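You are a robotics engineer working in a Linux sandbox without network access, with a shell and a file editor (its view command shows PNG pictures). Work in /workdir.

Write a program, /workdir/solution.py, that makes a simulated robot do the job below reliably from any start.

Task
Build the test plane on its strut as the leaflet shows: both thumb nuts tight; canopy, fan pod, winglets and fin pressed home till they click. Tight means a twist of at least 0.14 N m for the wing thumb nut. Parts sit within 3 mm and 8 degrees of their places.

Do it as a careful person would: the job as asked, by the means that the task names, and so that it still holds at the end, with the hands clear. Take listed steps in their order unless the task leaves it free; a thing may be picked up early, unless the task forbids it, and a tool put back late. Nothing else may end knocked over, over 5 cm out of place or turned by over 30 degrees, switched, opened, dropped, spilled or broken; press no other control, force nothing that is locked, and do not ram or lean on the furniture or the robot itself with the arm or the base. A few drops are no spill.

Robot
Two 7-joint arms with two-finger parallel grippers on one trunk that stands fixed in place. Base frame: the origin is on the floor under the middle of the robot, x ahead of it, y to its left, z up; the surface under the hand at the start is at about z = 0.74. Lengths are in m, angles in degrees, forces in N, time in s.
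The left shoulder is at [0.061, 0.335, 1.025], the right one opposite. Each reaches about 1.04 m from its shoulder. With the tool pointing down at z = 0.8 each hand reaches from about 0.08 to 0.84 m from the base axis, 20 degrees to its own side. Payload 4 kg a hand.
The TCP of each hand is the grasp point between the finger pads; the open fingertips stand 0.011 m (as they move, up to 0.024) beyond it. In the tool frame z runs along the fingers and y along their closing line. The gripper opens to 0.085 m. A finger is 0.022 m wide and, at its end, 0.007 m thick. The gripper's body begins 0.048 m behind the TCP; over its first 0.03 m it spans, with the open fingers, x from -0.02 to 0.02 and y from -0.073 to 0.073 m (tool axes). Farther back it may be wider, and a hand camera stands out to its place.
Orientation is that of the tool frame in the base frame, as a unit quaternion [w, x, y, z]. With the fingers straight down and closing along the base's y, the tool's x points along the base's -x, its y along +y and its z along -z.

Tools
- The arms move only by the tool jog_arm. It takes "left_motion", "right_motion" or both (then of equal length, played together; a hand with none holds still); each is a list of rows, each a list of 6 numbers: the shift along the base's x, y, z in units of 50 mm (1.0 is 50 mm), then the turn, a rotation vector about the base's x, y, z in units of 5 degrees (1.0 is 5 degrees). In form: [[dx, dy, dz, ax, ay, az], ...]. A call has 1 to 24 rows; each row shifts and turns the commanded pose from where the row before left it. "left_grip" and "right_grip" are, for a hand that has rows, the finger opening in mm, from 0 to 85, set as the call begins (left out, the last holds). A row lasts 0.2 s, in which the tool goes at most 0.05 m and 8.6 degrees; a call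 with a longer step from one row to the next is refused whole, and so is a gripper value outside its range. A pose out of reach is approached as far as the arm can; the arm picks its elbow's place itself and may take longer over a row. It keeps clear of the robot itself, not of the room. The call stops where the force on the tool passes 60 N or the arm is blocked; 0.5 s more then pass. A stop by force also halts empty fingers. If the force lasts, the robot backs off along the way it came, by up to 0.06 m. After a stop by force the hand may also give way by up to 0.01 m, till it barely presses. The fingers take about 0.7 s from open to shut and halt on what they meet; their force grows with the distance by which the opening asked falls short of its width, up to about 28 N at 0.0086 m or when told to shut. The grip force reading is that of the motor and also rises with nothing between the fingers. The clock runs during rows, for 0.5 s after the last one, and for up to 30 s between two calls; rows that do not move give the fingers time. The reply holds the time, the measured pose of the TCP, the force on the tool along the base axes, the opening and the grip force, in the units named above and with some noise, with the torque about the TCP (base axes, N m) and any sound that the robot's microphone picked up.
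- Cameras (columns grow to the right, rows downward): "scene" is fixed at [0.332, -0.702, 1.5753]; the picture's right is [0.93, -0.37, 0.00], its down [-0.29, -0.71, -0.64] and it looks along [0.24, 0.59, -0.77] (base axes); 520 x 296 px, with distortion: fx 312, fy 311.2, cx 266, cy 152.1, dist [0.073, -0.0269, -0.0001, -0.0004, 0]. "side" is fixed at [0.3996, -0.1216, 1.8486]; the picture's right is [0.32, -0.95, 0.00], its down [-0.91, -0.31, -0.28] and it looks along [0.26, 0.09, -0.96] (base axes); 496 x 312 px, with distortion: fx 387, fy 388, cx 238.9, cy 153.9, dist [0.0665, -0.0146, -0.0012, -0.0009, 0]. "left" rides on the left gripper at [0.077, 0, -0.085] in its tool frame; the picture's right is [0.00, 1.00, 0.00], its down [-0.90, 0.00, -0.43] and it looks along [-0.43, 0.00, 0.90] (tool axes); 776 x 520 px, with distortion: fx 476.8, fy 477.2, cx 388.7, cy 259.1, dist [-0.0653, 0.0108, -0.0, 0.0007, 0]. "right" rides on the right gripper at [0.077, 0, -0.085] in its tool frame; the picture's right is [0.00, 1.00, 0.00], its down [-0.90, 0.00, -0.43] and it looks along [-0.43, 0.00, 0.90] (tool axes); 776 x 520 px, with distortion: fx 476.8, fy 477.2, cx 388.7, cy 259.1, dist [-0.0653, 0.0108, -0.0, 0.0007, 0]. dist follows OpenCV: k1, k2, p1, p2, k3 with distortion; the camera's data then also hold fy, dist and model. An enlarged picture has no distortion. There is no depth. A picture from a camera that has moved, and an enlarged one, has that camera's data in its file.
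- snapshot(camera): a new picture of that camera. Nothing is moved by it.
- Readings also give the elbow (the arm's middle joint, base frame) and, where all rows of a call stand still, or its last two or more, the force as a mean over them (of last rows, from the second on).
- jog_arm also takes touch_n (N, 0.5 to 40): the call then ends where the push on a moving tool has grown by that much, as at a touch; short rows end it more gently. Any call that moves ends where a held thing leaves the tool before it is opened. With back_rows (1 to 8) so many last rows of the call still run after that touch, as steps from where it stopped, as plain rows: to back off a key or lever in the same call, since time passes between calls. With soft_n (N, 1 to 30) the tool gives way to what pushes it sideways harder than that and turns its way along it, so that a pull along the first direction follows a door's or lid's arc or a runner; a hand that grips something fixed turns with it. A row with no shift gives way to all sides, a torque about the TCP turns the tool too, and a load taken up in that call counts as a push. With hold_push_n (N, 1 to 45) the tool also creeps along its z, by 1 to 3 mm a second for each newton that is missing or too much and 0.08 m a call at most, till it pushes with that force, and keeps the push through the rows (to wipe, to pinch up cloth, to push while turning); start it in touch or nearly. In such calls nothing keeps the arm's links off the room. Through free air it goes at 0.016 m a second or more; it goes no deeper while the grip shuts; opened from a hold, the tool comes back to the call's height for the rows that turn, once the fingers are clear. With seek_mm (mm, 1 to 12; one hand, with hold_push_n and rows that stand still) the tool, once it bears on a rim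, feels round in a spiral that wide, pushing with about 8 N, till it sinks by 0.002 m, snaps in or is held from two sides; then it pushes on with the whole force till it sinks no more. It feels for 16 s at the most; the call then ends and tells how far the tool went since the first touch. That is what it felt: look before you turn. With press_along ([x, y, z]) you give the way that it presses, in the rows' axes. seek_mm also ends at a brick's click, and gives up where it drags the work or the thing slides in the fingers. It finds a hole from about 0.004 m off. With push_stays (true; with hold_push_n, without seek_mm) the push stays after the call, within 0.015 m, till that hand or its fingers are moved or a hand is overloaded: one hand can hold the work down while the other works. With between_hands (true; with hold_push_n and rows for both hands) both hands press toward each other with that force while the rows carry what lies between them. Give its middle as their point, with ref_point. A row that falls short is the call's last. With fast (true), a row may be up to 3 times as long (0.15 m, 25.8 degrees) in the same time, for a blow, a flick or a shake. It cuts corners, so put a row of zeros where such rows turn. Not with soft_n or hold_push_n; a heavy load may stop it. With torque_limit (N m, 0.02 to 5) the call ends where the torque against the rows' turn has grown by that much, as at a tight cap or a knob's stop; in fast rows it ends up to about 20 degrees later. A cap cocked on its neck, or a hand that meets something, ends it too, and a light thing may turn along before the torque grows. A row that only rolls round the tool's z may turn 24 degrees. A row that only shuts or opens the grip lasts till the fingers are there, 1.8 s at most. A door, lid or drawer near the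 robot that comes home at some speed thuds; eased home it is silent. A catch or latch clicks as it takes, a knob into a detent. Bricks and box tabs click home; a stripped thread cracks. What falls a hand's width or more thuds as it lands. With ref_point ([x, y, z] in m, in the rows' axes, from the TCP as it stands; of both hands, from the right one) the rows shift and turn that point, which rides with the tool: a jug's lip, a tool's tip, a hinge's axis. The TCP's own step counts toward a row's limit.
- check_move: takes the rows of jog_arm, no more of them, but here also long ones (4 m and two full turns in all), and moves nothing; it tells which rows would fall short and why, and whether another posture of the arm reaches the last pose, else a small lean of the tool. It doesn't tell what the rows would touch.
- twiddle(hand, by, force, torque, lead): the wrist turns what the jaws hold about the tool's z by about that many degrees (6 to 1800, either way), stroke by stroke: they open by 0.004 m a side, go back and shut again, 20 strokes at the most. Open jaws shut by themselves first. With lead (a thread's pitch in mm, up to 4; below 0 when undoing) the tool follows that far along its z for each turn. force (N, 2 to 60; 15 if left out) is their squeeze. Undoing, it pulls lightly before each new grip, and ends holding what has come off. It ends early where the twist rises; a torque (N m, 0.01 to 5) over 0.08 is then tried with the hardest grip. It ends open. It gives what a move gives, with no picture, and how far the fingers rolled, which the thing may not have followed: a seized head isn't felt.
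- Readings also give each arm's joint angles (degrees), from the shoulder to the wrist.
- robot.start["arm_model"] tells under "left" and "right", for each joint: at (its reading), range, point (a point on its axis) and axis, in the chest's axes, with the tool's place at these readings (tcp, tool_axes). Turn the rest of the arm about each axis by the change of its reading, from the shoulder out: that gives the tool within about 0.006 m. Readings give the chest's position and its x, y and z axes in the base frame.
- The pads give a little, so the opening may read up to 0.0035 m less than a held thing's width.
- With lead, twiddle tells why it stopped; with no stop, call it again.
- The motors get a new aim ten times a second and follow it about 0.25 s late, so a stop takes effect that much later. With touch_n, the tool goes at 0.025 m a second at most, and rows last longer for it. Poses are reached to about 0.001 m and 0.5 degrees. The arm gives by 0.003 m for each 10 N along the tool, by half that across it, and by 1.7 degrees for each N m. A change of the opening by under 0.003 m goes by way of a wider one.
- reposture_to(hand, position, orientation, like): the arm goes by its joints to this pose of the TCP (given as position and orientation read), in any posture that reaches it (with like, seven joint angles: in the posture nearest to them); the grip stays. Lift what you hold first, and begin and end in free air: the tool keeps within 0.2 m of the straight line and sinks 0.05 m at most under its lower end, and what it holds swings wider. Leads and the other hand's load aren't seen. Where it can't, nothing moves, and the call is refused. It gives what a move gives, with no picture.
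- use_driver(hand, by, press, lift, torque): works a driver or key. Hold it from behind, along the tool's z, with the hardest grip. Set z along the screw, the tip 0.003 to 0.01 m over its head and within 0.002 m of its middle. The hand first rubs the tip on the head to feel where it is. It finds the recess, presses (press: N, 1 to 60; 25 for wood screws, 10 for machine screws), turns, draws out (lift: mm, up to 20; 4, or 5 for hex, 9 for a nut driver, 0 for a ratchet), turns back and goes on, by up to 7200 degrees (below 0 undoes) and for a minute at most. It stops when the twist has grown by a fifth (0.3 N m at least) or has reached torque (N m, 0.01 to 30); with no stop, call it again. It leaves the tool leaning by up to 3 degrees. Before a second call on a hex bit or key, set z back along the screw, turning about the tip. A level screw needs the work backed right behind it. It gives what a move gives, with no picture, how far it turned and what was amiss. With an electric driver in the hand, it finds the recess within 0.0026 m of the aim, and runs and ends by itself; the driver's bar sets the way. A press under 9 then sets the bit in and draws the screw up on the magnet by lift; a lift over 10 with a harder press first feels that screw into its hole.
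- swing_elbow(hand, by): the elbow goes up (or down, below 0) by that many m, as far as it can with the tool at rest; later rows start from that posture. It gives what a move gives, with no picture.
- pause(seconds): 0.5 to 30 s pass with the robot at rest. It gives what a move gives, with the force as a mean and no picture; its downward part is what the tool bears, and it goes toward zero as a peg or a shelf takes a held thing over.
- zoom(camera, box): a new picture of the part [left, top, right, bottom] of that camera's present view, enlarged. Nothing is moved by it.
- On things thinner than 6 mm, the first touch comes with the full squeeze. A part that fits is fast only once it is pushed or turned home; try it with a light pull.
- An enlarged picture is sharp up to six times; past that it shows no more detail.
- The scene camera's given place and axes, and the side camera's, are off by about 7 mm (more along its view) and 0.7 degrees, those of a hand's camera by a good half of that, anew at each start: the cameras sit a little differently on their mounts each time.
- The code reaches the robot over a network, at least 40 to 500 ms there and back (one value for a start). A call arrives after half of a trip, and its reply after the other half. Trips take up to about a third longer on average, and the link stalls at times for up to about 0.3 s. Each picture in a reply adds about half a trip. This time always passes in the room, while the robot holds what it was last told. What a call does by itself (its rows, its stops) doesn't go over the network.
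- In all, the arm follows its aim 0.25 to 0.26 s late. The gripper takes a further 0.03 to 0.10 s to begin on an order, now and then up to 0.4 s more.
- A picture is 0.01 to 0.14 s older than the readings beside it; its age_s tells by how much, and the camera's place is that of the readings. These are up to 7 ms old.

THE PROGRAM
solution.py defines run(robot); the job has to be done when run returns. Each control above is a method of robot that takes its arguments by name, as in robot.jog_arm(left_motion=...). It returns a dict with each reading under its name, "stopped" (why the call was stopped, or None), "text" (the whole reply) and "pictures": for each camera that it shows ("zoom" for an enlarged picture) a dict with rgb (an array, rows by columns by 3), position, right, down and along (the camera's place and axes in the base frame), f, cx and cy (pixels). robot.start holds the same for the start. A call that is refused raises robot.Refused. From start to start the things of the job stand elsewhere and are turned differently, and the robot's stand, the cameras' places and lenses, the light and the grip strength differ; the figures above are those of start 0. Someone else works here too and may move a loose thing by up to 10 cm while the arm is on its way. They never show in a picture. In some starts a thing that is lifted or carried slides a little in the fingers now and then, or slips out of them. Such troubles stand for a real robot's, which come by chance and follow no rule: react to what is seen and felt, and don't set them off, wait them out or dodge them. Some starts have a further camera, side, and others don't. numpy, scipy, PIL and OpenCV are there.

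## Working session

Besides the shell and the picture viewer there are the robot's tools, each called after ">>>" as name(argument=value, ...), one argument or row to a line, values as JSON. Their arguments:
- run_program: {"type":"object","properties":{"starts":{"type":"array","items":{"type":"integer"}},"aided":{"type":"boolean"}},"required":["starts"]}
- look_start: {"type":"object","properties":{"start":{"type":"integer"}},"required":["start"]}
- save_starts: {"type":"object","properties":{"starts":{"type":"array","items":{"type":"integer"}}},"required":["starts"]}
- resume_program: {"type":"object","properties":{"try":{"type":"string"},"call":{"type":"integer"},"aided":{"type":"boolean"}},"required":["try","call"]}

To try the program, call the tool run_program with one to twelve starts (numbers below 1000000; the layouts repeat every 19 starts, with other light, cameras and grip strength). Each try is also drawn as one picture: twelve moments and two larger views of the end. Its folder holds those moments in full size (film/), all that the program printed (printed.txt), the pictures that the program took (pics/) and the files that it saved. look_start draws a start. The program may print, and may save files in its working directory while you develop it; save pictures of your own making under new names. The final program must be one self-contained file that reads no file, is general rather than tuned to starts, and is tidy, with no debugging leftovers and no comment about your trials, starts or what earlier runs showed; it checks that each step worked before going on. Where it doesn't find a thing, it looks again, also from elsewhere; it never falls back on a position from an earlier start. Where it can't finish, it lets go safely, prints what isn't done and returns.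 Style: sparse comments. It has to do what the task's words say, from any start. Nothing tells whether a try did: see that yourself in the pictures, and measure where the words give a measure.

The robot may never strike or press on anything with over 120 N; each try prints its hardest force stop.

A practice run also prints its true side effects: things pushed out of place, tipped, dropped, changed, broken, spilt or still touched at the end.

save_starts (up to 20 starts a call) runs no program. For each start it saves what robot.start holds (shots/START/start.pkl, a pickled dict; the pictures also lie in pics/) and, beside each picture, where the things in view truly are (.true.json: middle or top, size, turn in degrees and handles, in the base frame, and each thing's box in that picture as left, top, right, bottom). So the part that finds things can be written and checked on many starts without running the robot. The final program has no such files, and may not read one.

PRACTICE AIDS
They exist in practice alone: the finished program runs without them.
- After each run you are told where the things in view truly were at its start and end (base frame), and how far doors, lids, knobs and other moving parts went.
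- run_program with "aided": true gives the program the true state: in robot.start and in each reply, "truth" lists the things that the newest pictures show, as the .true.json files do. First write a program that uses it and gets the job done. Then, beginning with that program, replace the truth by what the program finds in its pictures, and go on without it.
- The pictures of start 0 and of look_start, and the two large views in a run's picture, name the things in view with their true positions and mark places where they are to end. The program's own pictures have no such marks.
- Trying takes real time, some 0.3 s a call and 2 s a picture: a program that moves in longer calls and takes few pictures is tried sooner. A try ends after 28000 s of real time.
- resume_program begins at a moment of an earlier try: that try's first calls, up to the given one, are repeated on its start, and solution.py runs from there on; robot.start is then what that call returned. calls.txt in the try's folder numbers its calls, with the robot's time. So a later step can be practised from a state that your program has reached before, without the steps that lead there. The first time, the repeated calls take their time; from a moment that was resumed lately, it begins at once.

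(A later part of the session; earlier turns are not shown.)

```bash
cd /workdir && wc -l src/*.py && cat src/a_geometry.py src/b_shapes.py
```

```text
   247 src/a_geometry.py
   135 src/b_shapes.py
   247 src/c_vision.py
   222 src/d_hand.py
   379 src/e_scene.py
   378 src/f_plan.py
   498 src/g_build.py
  2106 total
"""Builds the test plane on its strut, step by step as the leaflet shows."""
import collections
import copy
import functools
import itertools

import cv2
import numpy as np
from scipy.spatial import ConvexHull
from scipy.spatial.transform import Rotation

MM, TABLE_Z = 0.001, 0.74
EX, EY, EZ = np.eye(3)
UPRIGHT = np.diag([1.0, -1.0, -1.0])


# ---------------------------------------------------------------- geometry

def cross(a, b):
    return np.array([a[1] * b[2] - a[2] * b[1], a[2] * b[0] - a[0] * b[2], a[0] * b[1] - a[1] * b[0]])


def turn(axis, degrees):
    return cv2.Rodrigues(np.radians(degrees) * np.asarray(axis, float))[0]


def rotvec(R):
    return Rotation.from_matrix(R).as_rotvec(degrees=True)


def norm(v):
    return np.sqrt(np.einsum("...i,...i", v, v))


def unit(v):
    return v / (norm(v)[..., None] + 1e-12)


def angle(a, b):
    return np.degrees(np.arctan2(norm(cross(a, b)), a @ b))


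def swing(a, b):
    """The least turn that takes direction a to b."""
    axis = cross(a, b)
    return turn(unit(axis if norm(axis) > 1e-9 else cross(a, EY + 0.01)), angle(a, b))


def heading(v):
    return np.degrees(np.arctan2(v[1], v[0]))


def within(points, low, high):
    inside = (points > low) & (points < high)
    return inside[:, 0] & inside[:, 1] & inside[:, 2]


def pose(p=(0, 0, 0), R=None):
    T = np.eye(4)
    T[:3, 3] = p
    if R is not None:
        T[:3, :3] = R
    return T


def inv(T):
    return pose(-T[:3, :3].T @ T[:3, 3], T[:3, :3].T)


def apply(T, points):
    return np.asarray(points) @ T[:3, :3].T + T[:3, 3]


def shifted(T, shift):
    return pose(shift) @ T


def turned(T, R, centre):
    return pose(centre, R) @ shifted(T, -centre)


def apart(A, B):
    """Distance and angle between two poses."""
    return norm(A[:3, 3] - B[:3, 3]), norm(rotvec(A[:3, :3] @ B[:3, :3].T))


class Solid:
    """The convex hull of points given in mm."""

    def __init__(self, points, colour="dark", edges=True):
        points = np.asarray(points, float) * MM
        self.hull = ConvexHull(points)
        self.corners = points[self.hull.vertices]
        self.planes = self.hull.equations[np.unique(self.hull.equations.round(5), axis=0, return_index=True)[1]]
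        self.colour, self.has_edges = colour, edges

    def edges(self):
        hull = self.hull
        for i, (face, others) in enumerate(zip(hull.simplices, hull.neighbors)):
            for k, j in enumerate(others):
                n1, n2 = hull.equations[i, :3], hull.equations[j, :3]
                if i < j and n1 @ n2 < 0.99999:
                    a, b = hull.points[np.delete(face, k)]
                    yield a, b, n1, n2, n1 @ n2 < 0.6

    def skin(self, gap):
        points = []
        for face in self.hull.points[self.hull.simplices]:
            sides = norm(face - np.roll(face, 1, 0))
            a, b, c = np.roll(face, 2 - sides.argmin(), 0)
            u, v = np.meshgrid(*(np.linspace(0, 1, int(1.5 * side / gap) + 2) for side in (sides.max(), sides.min())))
            points.append(a + np.outer(u, b - a) + np.outer(u * v, c - b))
        return np.vstack(points)


def box(x, y, z, colour="dark", edges=True):
    spans = [(-s, s) if np.isscalar(s) else s for s in (x, y, z)]
    return Solid(list(itertools.product(*spans)), colour, edges)


def ring(x, y, z, r, n=20):
    a = np.linspace(0, 2 * np.pi, n, endpoint=False)
    return np.c_[x + r * np.cos(a), y + r * np.sin(a), np.full(n, z)]


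def rod(x, y, rings, colour="dark", edges=True, n=20):
    return Solid(np.vstack([ring(x, y, z, r, n) for z, r in rings]), colour, edges)


def oblong(x, y, z, half_x, half_y, corner=0.0):
    if not corner:
        return np.array([[x + i * half_x, y + j * half_y, z] for i, j in ((1, 1), (-1, 1), (-1, -1), (1, -1))])
    points = []
    for k, centre in enumerate(oblong(x, y, z, half_x - corner, half_y - corner)):
        a = np.radians(90 * k + np.arange(0, 91, 30))
        points.append(centre + corner * np.c_[np.cos(a), np.sin(a), 0 * a])
    return np.vstack(points)


class Shape:
    """Convex solids, and marks: closed outlines that face along a normal."""

    def __init__(self, solids, marks=(), gap=1.5):
        self.solids = solids
        lines = [e for s in solids if s.has_edges for e in s.edges()]
        for outline, normal in marks:
            outline = np.asarray(outline) * MM
            lines += [(a, b, normal, normal, True) for a, b in zip(outline, np.roll(outline, 1, 0))]
        rows = []
        for a, b, n1, n2, sharp in lines:
            n = max(1, int(norm(b - a) / (gap * MM)))
            at = a + np.outer((np.arange(n) + 0.5) / n, b - a)
            rows.append(np.c_[at, np.tile(np.r_[unit(b - a), n1, n2, sharp], (n, 1))])
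        rows = np.vstack(rows) if rows else np.zeros((0, 13))
        self.at, self.along, self.n1, self.n2 = (rows[:, i:i + 3] for i in (0, 3, 6, 9))
        self.sharp = rows[:, 12] > 0
        self.corners = np.vstack([s.corners for s in solids])
        self.middle = (self.corners.min(0) + self.corners.max(0)) / 2
        self.radius = norm(self.corners - self.middle).max()
        self.colour = max(solids, key=lambda solid: solid.hull.volume).colour
        self.centres = np.array([(s.corners.min(0) + s.corners.max(0)) / 2 for s in solids])
        self.radii = np.array([norm(s.corners - c).max() for s, c in zip(solids, self.centres)])

    def skin(self):
        gap = 3 * MM
        points = np.vstack([self.corners] + [s.skin(gap) for s in self.solids])
        return points[np.unique(np.floor(points / gap) @ [1, 1e3, 1e6], return_index=True)[1]]

    def sample(self):
        return np.vstack([self.corners, self.skin[::len(self.skin) // 1500 + 1]])

    def size(self):
        """The mean area of its outline."""
        return ConvexHull(self.corners).area / 4

    def pieces(self):
        return [Shape([solid]) for solid in self.solids]

    def planes(self):
        return Solid(self.corners / MM).planes

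    def distance(self, points):
        """How near the points come to its convex hull."""
        near = points[norm(points - self.middle) < self.radius + 0.01]
        return np.min((near @ self.planes[:, :3].T + self.planes[:, 3]).max(1), initial=0.01)

    def stances(self):
        """The directions that may point up when it lies at rest."""
        planes = self.planes
        mass = np.average([s.corners.mean(0) for s in self.solids], 0, [s.hull.volume for s in self.solids])
        depths = planes @ np.r_[mass, 1]
        steady = ((mass - planes[:, :3] * depths[:, None]) @ planes[:, :3].T + planes[:, 3]).max(1) < 0.05 * MM
        found = [EZ]
        for up in -planes[steady, :3][np.argsort(-depths[steady])]:
            if all(angle(up, other) > 14 for other in found):
                found.append(up)
        return found

    def resting(self, up, yaw, point):
        """The pose in which it lies on the table with its middle over the point."""
        R = turn(EZ, yaw) @ swing(up, EZ)
        return pose(np.r_[(point - R @ self.middle)[:2], TABLE_Z - (self.corners @ up).min()], R)

    def landed(self, T, up):
        """The pose after it has settled on the table from T, with `up` upwards."""
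        T = turned(T, swing(T[:3, :3] @ up, EZ), apply(T, self.middle))
        return shifted(T, EZ * (TABLE_Z - apply(T, self.corners)[:, 2].min()))

    def hides(self, points, eye, grow=-0.3 * MM):
        """Which of the points are hidden from the eye (all in the shape's own frame)."""
        hidden = np.zeros(len(points), bool)
        way = eye - points
        to = self.centres[:, None] - points
        nearest = np.clip((to * way).sum(2) / (way ** 2).sum(1), 0, 1)
        passing = norm(nearest[..., None] * way - to) < self.radii[:, None] + abs(grow)
        for i in np.flatnonzero(passing.any(1)):
            solid, near = self.solids[i], np.flatnonzero(passing[i] & ~hidden)
            height = points[near] @ solid.planes[:, :3].T + solid.planes[:, 3] - grow
            rate = way[near] @ solid.planes[:, :3].T
            t = -height / np.where(np.abs(rate) < 1e-12, 1e-12, rate)
            enter = np.where(rate < 0, t, 0).max(1)
            leave = np.where(rate >= 0, t, 1).min(1)
            hidden[near] |= np.maximum(enter, 0) < leave
        return hidden

    def seen_edges(self, eye):
        way = unit(eye - self.at)
        f1, f2 = (self.n1 * way).sum(1), (self.n2 * way).sum(1)
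        keep = np.flatnonzero((f1 * f2 < 0) | (self.sharp & (f1 > 0.05) & (f2 > 0.05)))
        return keep[~self.hides(self.at[keep], eye)]


def joined(things, origin):
    """Several shapes at their poses as one, in the frame `origin`."""
    things = [(shape, inv(origin) @ T) for shape, T in things]
    whole = Shape([Solid(apply(T, s.corners) / MM, s.colour, False) for shape, T in things for s in shape.solids])
    whole.at = np.vstack([apply(T, shape.at) for shape, T in things])
    whole.along, whole.n1, whole.n2 = (np.vstack([getattr(shape, name) @ T[:3, :3].T for shape, T in things])
                                       for name in ("along", "n1", "n2"))
    whole.sharp = np.concatenate([shape.sharp for shape, _ in things])
    return whole


# ------------------------------------------------- the kit, in mm, x forward

def blade(outline, half, colour, edges=True):
    return Solid([(x, s * half, z) for x, z in outline for s in (1, -1)], colour, edges)


def tube(x0, x1, z, r, colour, edges=True):
    return Solid([(x, a, z + b) for a, b, _ in ring(0, 0, 0, r, 24) for x in (x0, x1)], colour, edges)


def brick(half_x, half_y, height, corner, colour):
    return Shape([Solid(np.vstack([oblong(0, 0, z, half_x, half_y, corner) for z in (0, height)]), colour)])


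def fuselage_shape():
    def rib(x, half, top, depth):
        return [(x, s * half * w, top - depth * d) for s in (1, -1) for w, d in ((0.8, 0), (1, 0.3), (1, 0.7), (0.6, 1))]

    body = (rib(-128, 9.5, 0, 15) + rib(-90, 17, 0, 26) + rib(-35, 24, 0, 36) + rib(138, 24, 0, 36)
            + rib(154, 20.5, -2, 31) + rib(166, 12, -6, 22))
    solids = [Solid(body, "white", False), Solid(rib(166, 12, -6, 22) + rib(177, 2, -15, 4), "orange", False),
              tube(-161, -128, -7, 5, "dark", False), box((-200.6, -160.9), 21.9, (-13.5, 0), "dark"),
              box((46.2, 139.9), 15.9, (0, 5.3), "wood"), box(60.2, 34.5, (-80, -74), "white", False),
              box(20, 7, (-74, -30), "white", False)]
    for s in (1, -1):
        solids += [box(24, sorted((s * 20.9, s * 48.1)), (-6, 0.01), "white"),
                   rod(STUD_X, s * STUD_Y, [(0, 2), (21, 2)], "white", False, 8),
                   rod(TAIL_X, s * 16, [(0, 2), (4, 2), (8, 0.8)], "white", False, 8)]
    holes = [(-56.35, 0, 0, 12, 6.1), (-92.4, 0, 0, 12, 6.1), (-117.5, 0, 0, 3, 3), (58.8, 0, 5.3, 7.35, 12.3),
             (93.05, 0, 5.3, 22.5, 11.8), (127.35, 0, 5.3, 7.3, 11.3), (TAIL_X, 0, 0, 10, 2.2)]
    return Shape(solids, [(oblong(*h), EZ) for h in holes], 2)


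def wing_shape():
    def rib(y, front, back, thick):
        foil = (0, .3), (.03, 0), (1, 0), (1, .08), (.7, .6), (.45, .93), (.3, 1), (.15, .88), (.05, .62)
        return [(front + (back - front) * u, y, thick * v) for u, v in foil]

    root, band, tip = (25.1, -33.2, 7.9), (19.4, -28.6, 7.5), (17.3, -26.9, 7.3)
    solids = [Solid(rib(50, *root) + rib(-50, *root) + rib(112, *band) + rib(-112, *band), "white"),
              Solid(np.r_[oblong(-2.2, 0, 22.6, 20, 9, 3), oblong(-2.2, 0, 2, 21, 9.5, 3)], "white")]
    marks = [(oblong(-2.1, 0, 22.6, 10, 2.8), EZ)]
    for s in (1, -1):
        solids += [Solid(rib(s * 112, *band) + rib(s * 135.2, *tip), "orange"),
                   box((-25.9, 16), sorted((s * 135.2, s * 147.2)), (0, 10.7), "orange")]
        marks += [(oblong(-4.1, s * 141.2, 10.7, 8.9, 2.6), EZ), (ring(0, s * STUD_Y, 9.2, 8.7), EZ),
                  (ring(0, s * STUD_Y, 9.2, 3, 12), EZ)]
    return Shape(solids, marks, 2)


def tailplane_shape():
    outline = (20.2, 22.1), (6.1, 62.3), (-18.1, 62.3), (-20.2, 22.1)
    plate = Solid([(x, s * y, z) for x, y in outline for s in (1, -1) for z in (0, 4.5)], "orange")
    return Shape([plate], [(oblong(0, 0, 4.5, 9.3, 2.2), EZ)] + [(ring(0, y, 4.5, 2.3, 12), EZ) for y in (16, -16)])


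def canopy_shape():
    front = (0, 50.4, 18.8), (8, 50.4, 18.8), (15.5, 47.4, 18.4), (20.4, 40.6, 16.3), (23, 30, 7)
    rear = (0, 50.4, 18.8), (16, 49.5, 18.8), (20.4, 44.7, 16.3), (23, 37, 7)
    levels = [oblong(s * x / 2, 0, z, x / 2, y, 5.4) for s, end in ((1, front), (-1, rear)) for z, x, y in end]
    return Shape([Solid(np.vstack(levels), "navy")], [(oblong(0, 0, 0, 47.9, 16.4), -EZ)])


def servo_shape():
    ears = [box(x, 5.9, (15, 17.1), "dark") for x in ((-16, -11.4), (11.4, 16))]
    labels = [box(8, y, (4, 11), "yellow", False) for y in ((-5.9, -5.8), (5.8, 5.9))]
    return Shape(ears + labels + [box(11.4, 5.9, (0, 22.4), "dark"), rod(5.5, 0, [(22.4, 5.7), (28, 5.7)], "dark"),
                         rod(5.5, 0, [(28, 5.7), (29.5, 5.7)], "white")], gap=1)


def rack_shape():
    return Shape([box(24, (-152, 72), (0, 17), "dark")], [(oblong(0, 50.3, 17, 10, 3.5), EZ)], 2)


STUD_X, STUD_Y, TAIL_X = 3.8, 38.0, -180.75
DECK_HEIGHT, THREAD_PITCH = 80 * MM, 0.8 * MM
FUSELAGE, RACK = fuselage_shape(), rack_shape()
SHAPES = {
    "nose weight": brick(7, 11, 22, 0.3, "yellow"),
    "battery": brick(22, 11.5, 29.5, 1.5, "yellow"),
    "receiver": brick(7, 12, 29.6, 1.2, "green"),
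    "servo": servo_shape(),
    "canopy": canopy_shape(),
    "tailplane": tailplane_shape(),
    "wing": wing_shape(),
    "thumb nut": Shape([rod(0, 0, [(3.5, 9.85), (11.6, 9.85)], "red", n=24), rod(0, 0, [(0, 6.2), (3.5, 6.2)], "red")],
                       [(ring(0, 0, 11.6, 2.9, 12), EZ)]),
    "winglet": Shape([blade([(-16, 6.3), (16, 6.3), (-7.8, 38.1), (-21.1, 38.1)], 2, "red"),
                      box(8, 2, (0, 6.3), "red")], gap=1),
    "fan pod": Shape([tube(-20, 14, 31, 15, "dark"), tube(14, 21.1, 31, 15.4, "orange"),
                      box(13.7, 4.5, (10.4, 17), "dark"), box(9, 2.4, (0, 10.4), "dark")]),
    "aerial": Shape([rod(0, 0, [(9.6, 4.9), (24.5, 4.9), (29.3, 3.3)], "dark"),
                     rod(0, 0, [(29.3, 3.3), (54, 2.9), (56, 1.8)], "dark"),
                     rod(0, 0, [(0, 2.4), (9.6, 2.4)], "yellow")], gap=1),
    "fin": Shape([blade([(-20, 12.4), (20, 12.4), (-6, 68.5), (-24, 68.5)], 2, "navy"),
                  box(9, 2, (0, 12.4), "navy")], gap=1),
}
# Only these marks tell the top of a brick from its bottom.
LABELS = {"battery": Shape([box(1, 1, 1, edges=False)], [(ring(x, 0, 29.5, 1.55, 12), EZ) for x in (17.2, -17.2)]),
          "receiver": Shape([box(1, 1, 1, edges=False)], [(oblong(0, 0, 29.6, 2.5, 1.3), EZ)], 0.5)}


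# ---------------------------------------------------------------- the hand

CAMERA_IN_TOOL = pose([0.0768, 0, -0.0843], turn(EY, -25.42) @ turn(EZ, 90))


def tip_beyond(opening):
    """How far the fingertips stand beyond the TCP (mm) at this opening (mm)."""
    return np.sqrt(57.15 ** 2 - (opening / 2 - 6) ** 2) - 32.4


@functools.cache
def gripper(opening, whole=True):
    """The fingers in the tool frame, with or without the wrist and camera behind them."""
    w, tip = opening / 2, tip_beyond(opening)
    elbow = 68 + w * 0.12, -62 - w * 0.55

    def link(half, *outline):
        return [Solid([(x, s * y, z) for y, z in outline for x in (half, -half)], edges=False) for s in (1, -1)]

    pad = [(x * a, u, tip - h) for a, h in ((7, 0), (9.8, 1.2), (11, 4), (11, 37.5)) for x in (1, -1) for u in (0, 6.7)]
    solids = [Solid([(x, s * (w + u), z) for x, u, z in pad], edges=False) for s in (1, -1)]
    solids += link(13, (w + 6, tip - 6), (w + 12, tip - 6), (w + 14, tip - 12), (w + 14, tip - 40), (w + 6, tip - 40))
    solids += link(18, (w, tip - 38), (w + 14, tip - 38), (w + 32, tip - 45), (w + 33, tip - 56), elbow,
                   (elbow[0] - 6, elbow[1] - 10), (30, -100), (5, -85), (w - 1, tip - 50))
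    if whole:
        camera = [(x, y, z) for x, z in ((63, -95), (89, -81), (100, -104), (73, -116), (38, -126), (38, -114))
                  for y in (21, -21)]
        solids += [box(19.5, 32, (-100, -49), edges=False), rod(0, 0, [(-98, 39), (-310, 44)], edges=False, n=12),
                   Solid(camera, edges=False), box((-57, 82), 47, (-168, -140), edges=False),
                   box((-56, -35), 20, (-120, -78), edges=False)]
    return Shape(solids)
```

```bash
cd /workdir && cat src/f_plan.py
```

```text
# ---------------------------------------------------------------- planning

# The closing direction (degrees from the part's x) and its roll, the width, the middle of the grip, and a cost.
Pinch = collections.namedtuple("Pinch", "direction width middle cost roll", defaults=(0, 0))
ALL_ROUND = range(0, 180, 15)
PINCHES = {
    "nose weight": [Pinch(90, 22, (0, 0, 13)), Pinch(0, 14, (0, 0, 13), 0.1)],
    "battery": [Pinch(90, 23, (0, 0, 17)), Pinch(0, 44, (0, 0, 17), 0.2)],
    "receiver": [Pinch(90, 24, (0, 0, 17)), Pinch(0, 14, (0, 0, 17), 0.1)],
    "servo": [Pinch(90, 11.8, (2, 0, 14)), Pinch(0, 32, (0, 0, 18), 1)] + [Pinch(a, 11.8, (5.5, 0, 32), 1.2) for a in (0, 90)],
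    "canopy": [Pinch(90, 38, (x, 0, 11), abs(x) / 30) for x in (0, -25, 25)] + [Pinch(90, 23, (0, 0, 11.5), 1, 90)],
    "tailplane": [Pinch(0, 40.4, (0, y, 9), abs(y) / 24) for y in (0, 14, -14, 24, -24)],
    "wing": [Pinch(90, 18, (-2, 0, 20)), Pinch(0, 40.5, (-2.2, 0, 20), 0.4)],
    "thumb nut": [Pinch(a, 19.7, (0, 0, 12)) for a in ALL_ROUND],
    "winglet": [Pinch(90, 4, (-5, 0, 24)), Pinch(0, 22, (-10.4, 0, 27), 0.7, 23), Pinch(0, 25, (-7, 0, 19), 0.8, 23)],
    "fan pod": [Pinch(90, 30, (-2, 0, 31)), Pinch(0, 41.1, (0.5, 0, 31), 0.3)],
    "aerial": [Pinch(a, 9.8, (0, 0, 21)) for a in ALL_ROUND],
    "fin": [Pinch(90, 4, (-6, 0, 38)), Pinch(0, 29, (-8.7, 0, 45), 0.7, 14.5)],
}
# By how many degrees the closing line may be rolled and turned off a pinch when a part is only shifted.
ASKEW = {"nose weight": (10, 45), "battery": (20, 45), "receiver": (10, 45), "servo": (10, 45), "canopy": (30, 15),
         "tailplane": (30, 15), "wing": (10, 15), "thumb nut": (20, 0), "fan pod": (0, 45)}
# What may point up as a fallen part is set down on its way to standing upright, and once it has come to rest.
SIDES = [(up, up) for up in (EX, -EX, EY, -EY)]
HALFWAY = {"nose weight": SIDES, "battery": SIDES, "receiver": SIDES, "servo": SIDES[2:], "fan pod": SIDES[2:],
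           "thumb nut": [(turn(EZ, a) @ EX,) * 2 for a in range(0, 360, 30)],
           "canopy": [(turn(axis, a) @ EZ, EZ) for axis, tip in ((EX, 40), (EY, 65)) for a in (tip, -tip)],
           **dict.fromkeys(PLATES, [(EY, EY), (turn(EX, -20) @ EZ, EY)])}
PAD = np.array([(s * x, 0, z) for s in (1, -1) for x, z in ((7, 9), (9.8, 7.8), (11, 5), (11, -28))]) * MM


class Place:
    """Where a part goes on its base (mm). It enters by `depth`, the pads keep `low` over the part's foot, and it
    is let go `short` of its place. A part that clicks can be pressed at the point `press`."""

    def __init__(self, kind, base, at, depth, low, short=0, spins=(0,), press=None):
        self.kind, self.base, self.T = kind, base, pose(np.array(at) * MM)
        self.depth, self.low, self.short = depth * MM, low * MM, short * MM
        self.spins, self.press, self.clicks = spins, press, press is not None


def leaflet():
    """The places in the order of the leaflet's steps."""
    either, round_ = (0, 180), range(0, 360, 30)
    tailplane = Place("tailplane", None, (TAIL_X, 0, 0), 8, 0.5)
    wing = Place("wing", None, (STUD_X, 0, 0), 22, 10)
    return [Place("nose weight", None, (127.35, 0, -7), 12.3, 12, 2.5, either),
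            Place("battery", None, (93.05, 0, -13.7), 19, 17, 4, either),
            Place("receiver", None, (58.8, 0, -13.7), 19, 17, 4, either),
            *[Place("servo", None, (x, 0, -15), 15, 17.5) for x in (-56.35, -92.4)],
            Place("canopy", None, (93.05, 0, 0), 16, 3, press=(0, 0, 23)),
            tailplane, wing,
            *[Place("thumb nut", None, (STUD_X, y, 9.2), 13, 3.5, 4.9, round_) for y in (STUD_Y, -STUD_Y)],
            *[Place("winglet", wing, (-4.1, y, 4.4), 6.3, 7.5, press=(-12.5, 0, 38.1)) for y in (-141.2, 141.2)],
            Place("fan pod", wing, (-2.1, 0, 12.2), 10.4, 18, press=(-2, 0, 46)),
            Place("aerial", None, (-117.5, 0, -9.6), 9.6, 12, 0, round_),
            Place("fin", tailplane, (0, 0, -7.9), 12.4, 22, press=(-12, 0, 68.5))]


class Grasp:
    """A pose of the tool in a part's frame. A grasp that is not `square` to the part only serves to shift it."""

    def __init__(self, T, width, cost, square=True):
        self.T, self.width, self.cost, self.square = T, width, cost, square

    def fitted(self, shape):
        """The grasp centred on what lies between the pads, if they would hold that."""
        if self.square:
            return self
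        points = apply(inv(self.T), shape.skin) / MM - [0, 0, tip_beyond(self.width)]
        held, beside = (points[within(points, [-9 - m, -42, -35], [9 + m, 42, m - 1.5])] for m in (0, 3))
        if not len(held):
            return None
        held, beside = (p[np.abs(p[:, 1]) < self.width / 2 + 12] for p in (held, beside))
        low, high = held[:, 1].min(initial=0), held[:, 1].max(initial=0)
        if not low < -2 < 2 < high or high - low < 0.6 * self.width or np.ptp(beside[:, 1]) > high - low + 2.5:
            return None
        if abs(held[held[:, 1] > high - 0.7, 2].mean() - held[held[:, 1] < low + 0.7, 2].mean()) > 0.7 * (high - low):
            return None
        shift = 0, (low + high) / 2, tip_beyond(self.width) - tip_beyond(high - low)
        return Grasp(self.T @ pose(np.array(shift) * MM), high - low, self.cost, False)


def grasps(part, ups, low=None, askew=((0, 0, 0),)):
    """The part's pinches at all leans. The pads keep off a table under each of `ups`, and over the level `low`."""
    floors = [(up, (part.shape.corners @ up).min() + 0.7 * MM) for up in ups] + [(EZ, low)] * (low is not None)
    leans = np.array([[turn(EY, lean) @ turn(EZ, flip) @ UPRIGHT for flip in (0, 180)] for lean in range(-180, 180, 5)])
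    found = []
    for (direction, width, middle, cost, own_roll), (roll, skew, slide) in itertools.product(PINCHES[part.kind], askew):
        square = not (roll or skew or slide)
        R = turn(EZ, direction - 90 + skew) @ turn(EX, own_roll + roll) @ leans[::2 - square].reshape(-1, 3, 3)
        R = R[np.all([-R[:, :, 2] @ up > np.cos(np.radians(STEEPEST)) for up, _ in floors], 0)]
        if part.kind in ROUND and square:
            R = R[np.all([np.abs(R[:, :, 1] @ up) < 0.1 for up in ups if abs(up[2]) < 0.9] + [np.ones(len(R))], 0)]
        pads = np.vstack([PAD + EY * side * (width / 2 + 11) * MM for side in (1, -1)])
        at = (middle + slide * R[:, :, 0]) * MM
        for up, level in floors * 2:
            way = up - R[:, :, 1] * (R[:, :, 1] @ up)[:, None]
            at += way * (np.maximum(level - at @ up - (up @ R @ pads.T).min(1), 0) / (way @ up))[:, None]
        at += R[:, :, 2] * (9 - tip_beyond(width)) * MM
        cost += abs(roll) / 25 + abs(skew) / 60 + abs(slide) / 15 + 0.5 * (not square)
        body = gripper(round(width + 8)).corners.T
        clear = np.all([at @ up + (up @ R @ body).min(1) > level - 0.7 * MM for up, level in floors[:len(ups)]], 0)
        found += [Grasp(pose(p, r), width, cost, square) for p, r in zip(at[clear], R[clear])]
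    return found


def stands(kind, lying):
    """What may point up as a part is next set down, and after that."""
    best = EY if kind in PLATES else EZ
    ways = [(EZ, EZ)] * (kind in ASKEW) + HALFWAY.get(kind, [])
    return [(up, landed) for up, landed in ways if up is EZ or angle(up, best) < angle(lying, best) - 30]


def steps(poses):
    """Poses along straight lines, closely spaced where the tool is low."""
    found = []
    for A, B in zip(poses, poses[1:]):
        n = int(norm(B[:3, 3] - A[:3, 3]) / (9 * MM if A[2, 3] < poses[0][2, 3] + 0.022 else 18 * MM)) + 1
        found += [shifted(A, (B - A)[:3, 3] * i / n) for i in range(1, n + 1)]
    return found


class Way:
    """Poses of the tool from a part outwards, with the opening of the fingers."""

    def __init__(self, poses, opening, cost):
        self.poses, self.opening, self.cost = poses, opening, cost


class Space:
    """The room that the things leave for a hand and its load."""
    ROOMY = 5 * MM

    def __init__(self, things, floor):
        self.points = np.vstack([apply(T, shape.skin) for shape, T in things])
        self.floor = floor

    def gap(self, poses, shape, least, on_floor=None):
        """The least gap of the shape at poses that differ by shifts; the search ends once it is under `least`."""
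        gap, R = self.ROOMY, poses[0][:3, :3]
        sample = shape.sample @ R.T
        if on_floor is not None and any(self.floor.gap_under(sample + T[:3, 3]) < on_floor for T in poses):
            return -1
        points, shifts = self.points @ R, np.array([T[:3, 3] for T in poses]) @ R
        points = points[within(points, shape.corners.min(0) + shifts.min(0) - gap, shape.corners.max(0) + shifts.max(0) + gap)]
        for solid in shape.solids:
            low, high = solid.corners.min(0), solid.corners.max(0)
            swept = points[within(points, low + shifts.min(0) - gap, high + shifts.max(0) + gap)]
            for shift in shifts if len(swept) else ():
                near = swept[within(swept, low + shift - gap, high + shift + gap)] - shift
                gap = np.min((near @ solid.planes[:, :3].T + solid.planes[:, 3]).max(1), initial=gap)
                if gap < least:
                    return gap
        return gap

    def cramp(self, gap):
        return (1 - gap / self.ROOMY) ** 2

    def open_way(self, hand, T, width, extras=(14, 8)):
        """How open fingers get to and from a pose."""
        back, best = -T[:3, 2], None
        routes = [[0.07 * back]]
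        if back[2] < 0.99:
            aside = unit(back * [1, 1, 0])
            routes += [[0.07 * EZ], [0.07 * aside + 4 * MM * EZ], [0.02 * back, 0.06 * aside + 0.03 * back]]
        if self.gap([T], gripper(round(width)), 0.2 * MM, 0.2 * MM) < 0.2 * MM:
            return None
        for (i, opening), (j, route) in itertools.product(enumerate(round(width + e) for e in extras), enumerate(routes)):
            cost = 0.3 * i + 0.1 * j
            if best is None or cost < best.cost:
                poses = [T, shifted(T, route[0] * 0.025 / norm(route[0]))] + [shifted(T, shift) for shift in route]
                poses = [T] + [hand.within_reach(P) for P in poses[1 + (len(route) > 1):]]
                gap = self.gap([T, *steps(poses + [hand.overhead(poses[-1])])], gripper(opening), 1 * MM, 0)
                if gap >= 1 * MM and (best is None or cost + self.cramp(gap) < best.cost):
                    best = Way(poses, opening, cost + self.cramp(gap))
        return best

    def laden_way(self, hand, T, grasp, shape, depth=0.0):
        """How a held part gets clear: straight up, or a little up and then aside."""
        rise = max(depth, 3 * MM) + 4 * MM
        routes = [[(rise + 0.012) * EZ]]
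        if not depth:
            sides = sorted((turn(EZ, a) @ EX for a in range(0, 360, 30)), key=lambda side: side @ T[:3, 2])
            routes += [[z * EZ, z * EZ + far * side] for far in (0.04, 0.08) for z in (0.02, 8 * MM) for side in sides]
        for i, route in enumerate(routes):
            poses = [T] + [shifted(T, shift) for shift in route]
            if min(map(hand.spare, poses)) < 4 * MM:
                continue
            path = steps(poses + [hand.overhead(poses[-1])])
            clear = [P @ inv(grasp.T) for P in path if P[2, 3] > poses[1][2, 3] - (1e-6 if i else 0.012)]
            gap = self.gap(clear, shape, 1.5 * MM, 0 if i else None)
            if gap >= 1.5 * MM:
                gap = min(gap + 2 * MM, self.gap(path, gripper(round(grasp.width)), 1 * MM, 0))
                if gap >= 1 * MM:
                    return Way(poses, grasp.width, 0.4 * (i > 0) + 0.5 * self.cramp(gap))
        return None

    def visit(self, hand, grasp, shape, T, depth=0.0, extras=(14, 8)):
        """The ways with open and with laden fingers for a part that stands at T."""
        empty = self.open_way(hand, T @ grasp.T, grasp.width, extras)
        laden = empty and self.laden_way(hand, T @ grasp.T, grasp, shape, depth)
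        return laden and (empty, laden)


class Move:
    """One carry by one hand: from where the part is to `goal`, which is a place or a spot on the mat."""

    def __init__(self, hand, grasp, pick, goal, put, cost, offset=None):
        self.hand, self.grasp, self.pick, self.goal, self.put, self.offset = hand, grasp, pick, goal, put, offset
        self.cost, self.landing = cost + sum(way.cost for way in pick + put), goal


class Planner:
    def __init__(self, scene, hands):
        self.scene, self.hands = scene, hands

    def space(self, part, without=(), extra=()):
        return Space(self.scene.things([part, *without]) + list(extra), self.scene.floor)

    def endings(self, part, place, up):
        """The grasps with which the arms can bring the part to its place, with the turn it then has there."""
        seat = shifted(self.scene.seat(place), place.short * EZ)
        choice, found = [g for g in grasps(part, [up], place.low) if g.cost < 1], []
        for hand, spin in itertools.product(self.hands, place.spins) if choice else ():
            offset = pose(R=turn(EZ, spin))
            costs = hand.strain(seat @ offset @ np.array([g.T for g in choice]))
            found += [(cost + g.cost, hand, g, offset, seat @ offset) for cost, g in zip(costs, choice) if cost < np.inf]
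        return sorted(found, key=lambda ending: ending[0])

    def rated(self, options, T):
        """(cost, hand, grasp, ...) tuples, in order of cost once the strain of taking the part at T is added."""
        found = []
        for hand in self.hands:
            own = [option for option in options if option[1] is hand]
            costs = hand.strain(T @ np.array([option[2].T for option in own])) if own else ()
            found += [(option[0] + cost, *option[1:]) for option, cost in zip(own, costs) if cost < np.inf]
        return sorted(found, key=lambda option: option[0])

    def direct(self, part, T, place, space, endings, limit=np.inf):
        """The best single carry from T to the place, if there is one under the limit."""
        best, picks = None, {}
        for cost, hand, grasp, offset, goal in self.rated(endings, T):
            if cost >= limit:
                break
            if (hand, grasp) not in picks:
                picks[hand, grasp] = space.visit(hand, grasp, part.shape, T, part.depth)
            pick = picks[hand, grasp]
            put = pick and space.visit(hand, grasp, part.shape, goal, place.depth - place.short + 3 * MM, (8,))
            if put:
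                move = Move(hand, grasp, pick, goal, put, cost, offset)
                if move.cost < limit:
                    best, limit = move, move.cost - 0.1
        return best

    def picks(self, part, space, up, most=6):
        """The best ways of lifting the part that let it be set down again with `up` upwards."""
        roll, skew = ASKEW.get(part.kind, (0, 0))
        ups, found = [part.T[2, :3]] + [up] * int(angle(part.T[2, :3], up) > 30), []
        ways = sorted(itertools.product(range(-roll, roll + 1, 10), range(-skew, skew + 1, 15), (0, 6, -6)), key=any)
        for askew in ways[:1], ways[1:] * (len(ups) == 1):
            options = [(g.cost + angle(g.T[:3, 2], -up) / 100, hand, g)
                       for g in grasps(part, ups, None, askew) for hand in self.hands]
            for cost, hand, grasp in self.rated(options, part.T):
                if len(found) >= most and cost > min(pick[0] for pick in found):
                    break
                grasp = grasp.fitted(part.shape)
                pick = grasp and space.visit(hand, grasp, part.shape, part.T)
                if pick:
                    found.append((cost + pick[0].cost + pick[1].cost, hand, grasp, pick))
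            if min((pick[0] for pick in found), default=9) < 1:
                break
        return sorted(found, key=lambda pick: pick[0])[:most]

    def spots(self, part, hand, towards):
        """Roomy spots on the mat in easy reach of the hand, those nearest to a point first."""
        floor = self.scene.floor
        room = floor.room(self.scene.things([part]) + self.scene.planned())[::5, ::5].ravel()
        points = floor.points[::5, ::5].reshape(-1, 3)
        need = 0.035 + min(part.shape.radius, 0.05)
        cost = norm(points - towards) + 4 * np.maximum(need + 0.03 - room, 0)
        cost[(room < need - 0.015) | (np.abs(norm(points[:, :2] - hand.shoulder[:2]) - 0.54) > 0.2)] = np.inf
        for _ in range(8):
            if cost.min() < np.inf:
                point = points[cost.argmin()]
                cost[norm(points - point) < 0.05] = np.inf
                yield point

    def placings(self, part, hand, grasp, carried, landed, spots, onward):
        """Poses at the spots to set the part down in, those first from which the onward grasps are easiest."""
        options = []
        for i, point in enumerate(spots):
            goals = np.array([part.shape.resting(carried, yaw, point) for yaw in range(0, 360, 30)])
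            for goal, strain in zip(goals, hand.strain(goals @ grasp.T)):
                if strain < np.inf:
                    options.append((strain + (self.rated(onward, part.shape.landed(goal, landed)) + [(9,)])[0][0] + i / 30, goal))
        return [goal for _, goal in sorted(options, key=lambda option: option[0])[:8]]

    def relay(self, part, place, without=()):
        """A carry to a spot on the mat from which the part gets to its place, or at least nearer to that."""
        space, later = self.space(part, without), self.space(part, without, self.scene.planned(place))
        shape, lying, fallback = part.shape, part.T[2, :3], None
        spots = {hand: list(self.spots(part, hand, np.r_[0.5, self.scene.seat(place)[1, 3] / 2, TABLE_Z])) for hand in self.hands}
        rest = max(shape.stances, key=lambda up: up @ lying)
        for up, landed in stands(part.kind, lying) + [(lying, rest)] * int(angle(lying, EZ) > 30):
            picks = self.picks(part, space, up)
            endings = picks and self.endings(part, place, landed)
            turns = [(3 + g.cost, hand, g) for higher, _ in stands(part.kind, landed) if picks and landed is not EZ
                     for g in grasps(part, [landed, higher]) for hand in self.hands]
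            for onward, (cost, hand, grasp, pick) in itertools.product(filter(None, (endings[:60], turns)), picks):
                for goal in self.placings(part, hand, grasp, up if grasp.square else lying, landed, spots[hand], onward):
                    put = space.visit(hand, grasp, shape, goal, extras=(14,))
                    if not put:
                        continue
                    move = Move(hand, grasp, pick, goal, put, cost - pick[0].cost - pick[1].cost)
                    move.landing = shape.landed(goal, landed)
                    if onward is turns:
                        costs = (c for c, h, g in self.rated(turns, move.landing)[:4] if later.visit(h, g, shape, move.landing))
                    else:
                        costs = (m.cost for m in [self.direct(part, move.landing, place, later, endings)] if m)
                    for more in costs:
                        move.cost += more
                        return move
                    if angle(lying, landed) > 30 or norm(goal[:3, 3] - part.T[:3, 3]) > 0.1:
                        fallback = fallback or move
        if fallback:
            fallback.cost += 9
        return fallback

    def next_move(self, part, place, without=()):
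        endings = self.endings(part, place, part.T[2, :3])
        move = self.direct(part, part.T, place, self.space(part, without), endings)
        if (move is None or move.cost > 2) and not part.depth:
            relay = self.relay(part, place, without)
            if relay and (move is None or relay.cost + 0.7 < move.cost):
                return relay
        return move

    def place_for(self, part):
        return next(p for p in self.scene.places if p.kind == part.kind and p not in self.scene.filled)

    def loose(self, point, radius):
        """The parts that lie within a radius of a point, the nearest first."""
        gaps = [(norm(apply(p.T, p.shape.sample)[:, :2] - point[:2]).min(), p) for p in self.scene.parts
                if p.T is not None and not p.mounted and not p.depth]
        return [p for gap, p in sorted(gaps, key=lambda pair: pair[0]) if gap < radius]

    def clearing(self, part, place):
        """A part to be shifted first, with its move: one that the mounted part would shut in."""
        seat = self.scene.seat(place)
        outline = apply(seat, part.shape.sample)
        for other in self.loose(seat[:3, 3], part.shape.radius + 0.09) if part.kind in PROPPED else ():
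            if other is not part and norm(outline[:, :2] - other.centre[:2]).min() < 0.09:
                then = self.picks(other, self.space(other, [part], [(part.shape, seat)]), EZ, 1)
                if then and then[0][0] < 0.8:
                    continue
                now = self.picks(other, self.space(other), EZ, 1)
                move = now and (not then or then[0][0] > now[0][0] + 0.4) and self.relay(other, self.place_for(other))
                if move:
                    return other, move
        return None

    def choose(self, place):
        """The part to be moved next for this place, with its move."""
        parts = [p for p in self.scene.parts if p.kind == place.kind and p.T is not None and not p.mounted]
        moves = [(part, move) for part in parts for move in [self.next_move(part, place)] if move]
        if moves:
            part, move = min(moves, key=lambda pair: pair[1].cost)
            return (move.offset is not None and self.clearing(part, place)) or (part, move)
        for part in parts:
            for other in self.loose(part.centre, part.shape.radius + 0.08):
                if other is not part and self.next_move(part, place, [other]):
                    move = self.relay(other, self.place_for(other))
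                    if move:
                        return other, move
        return None
```

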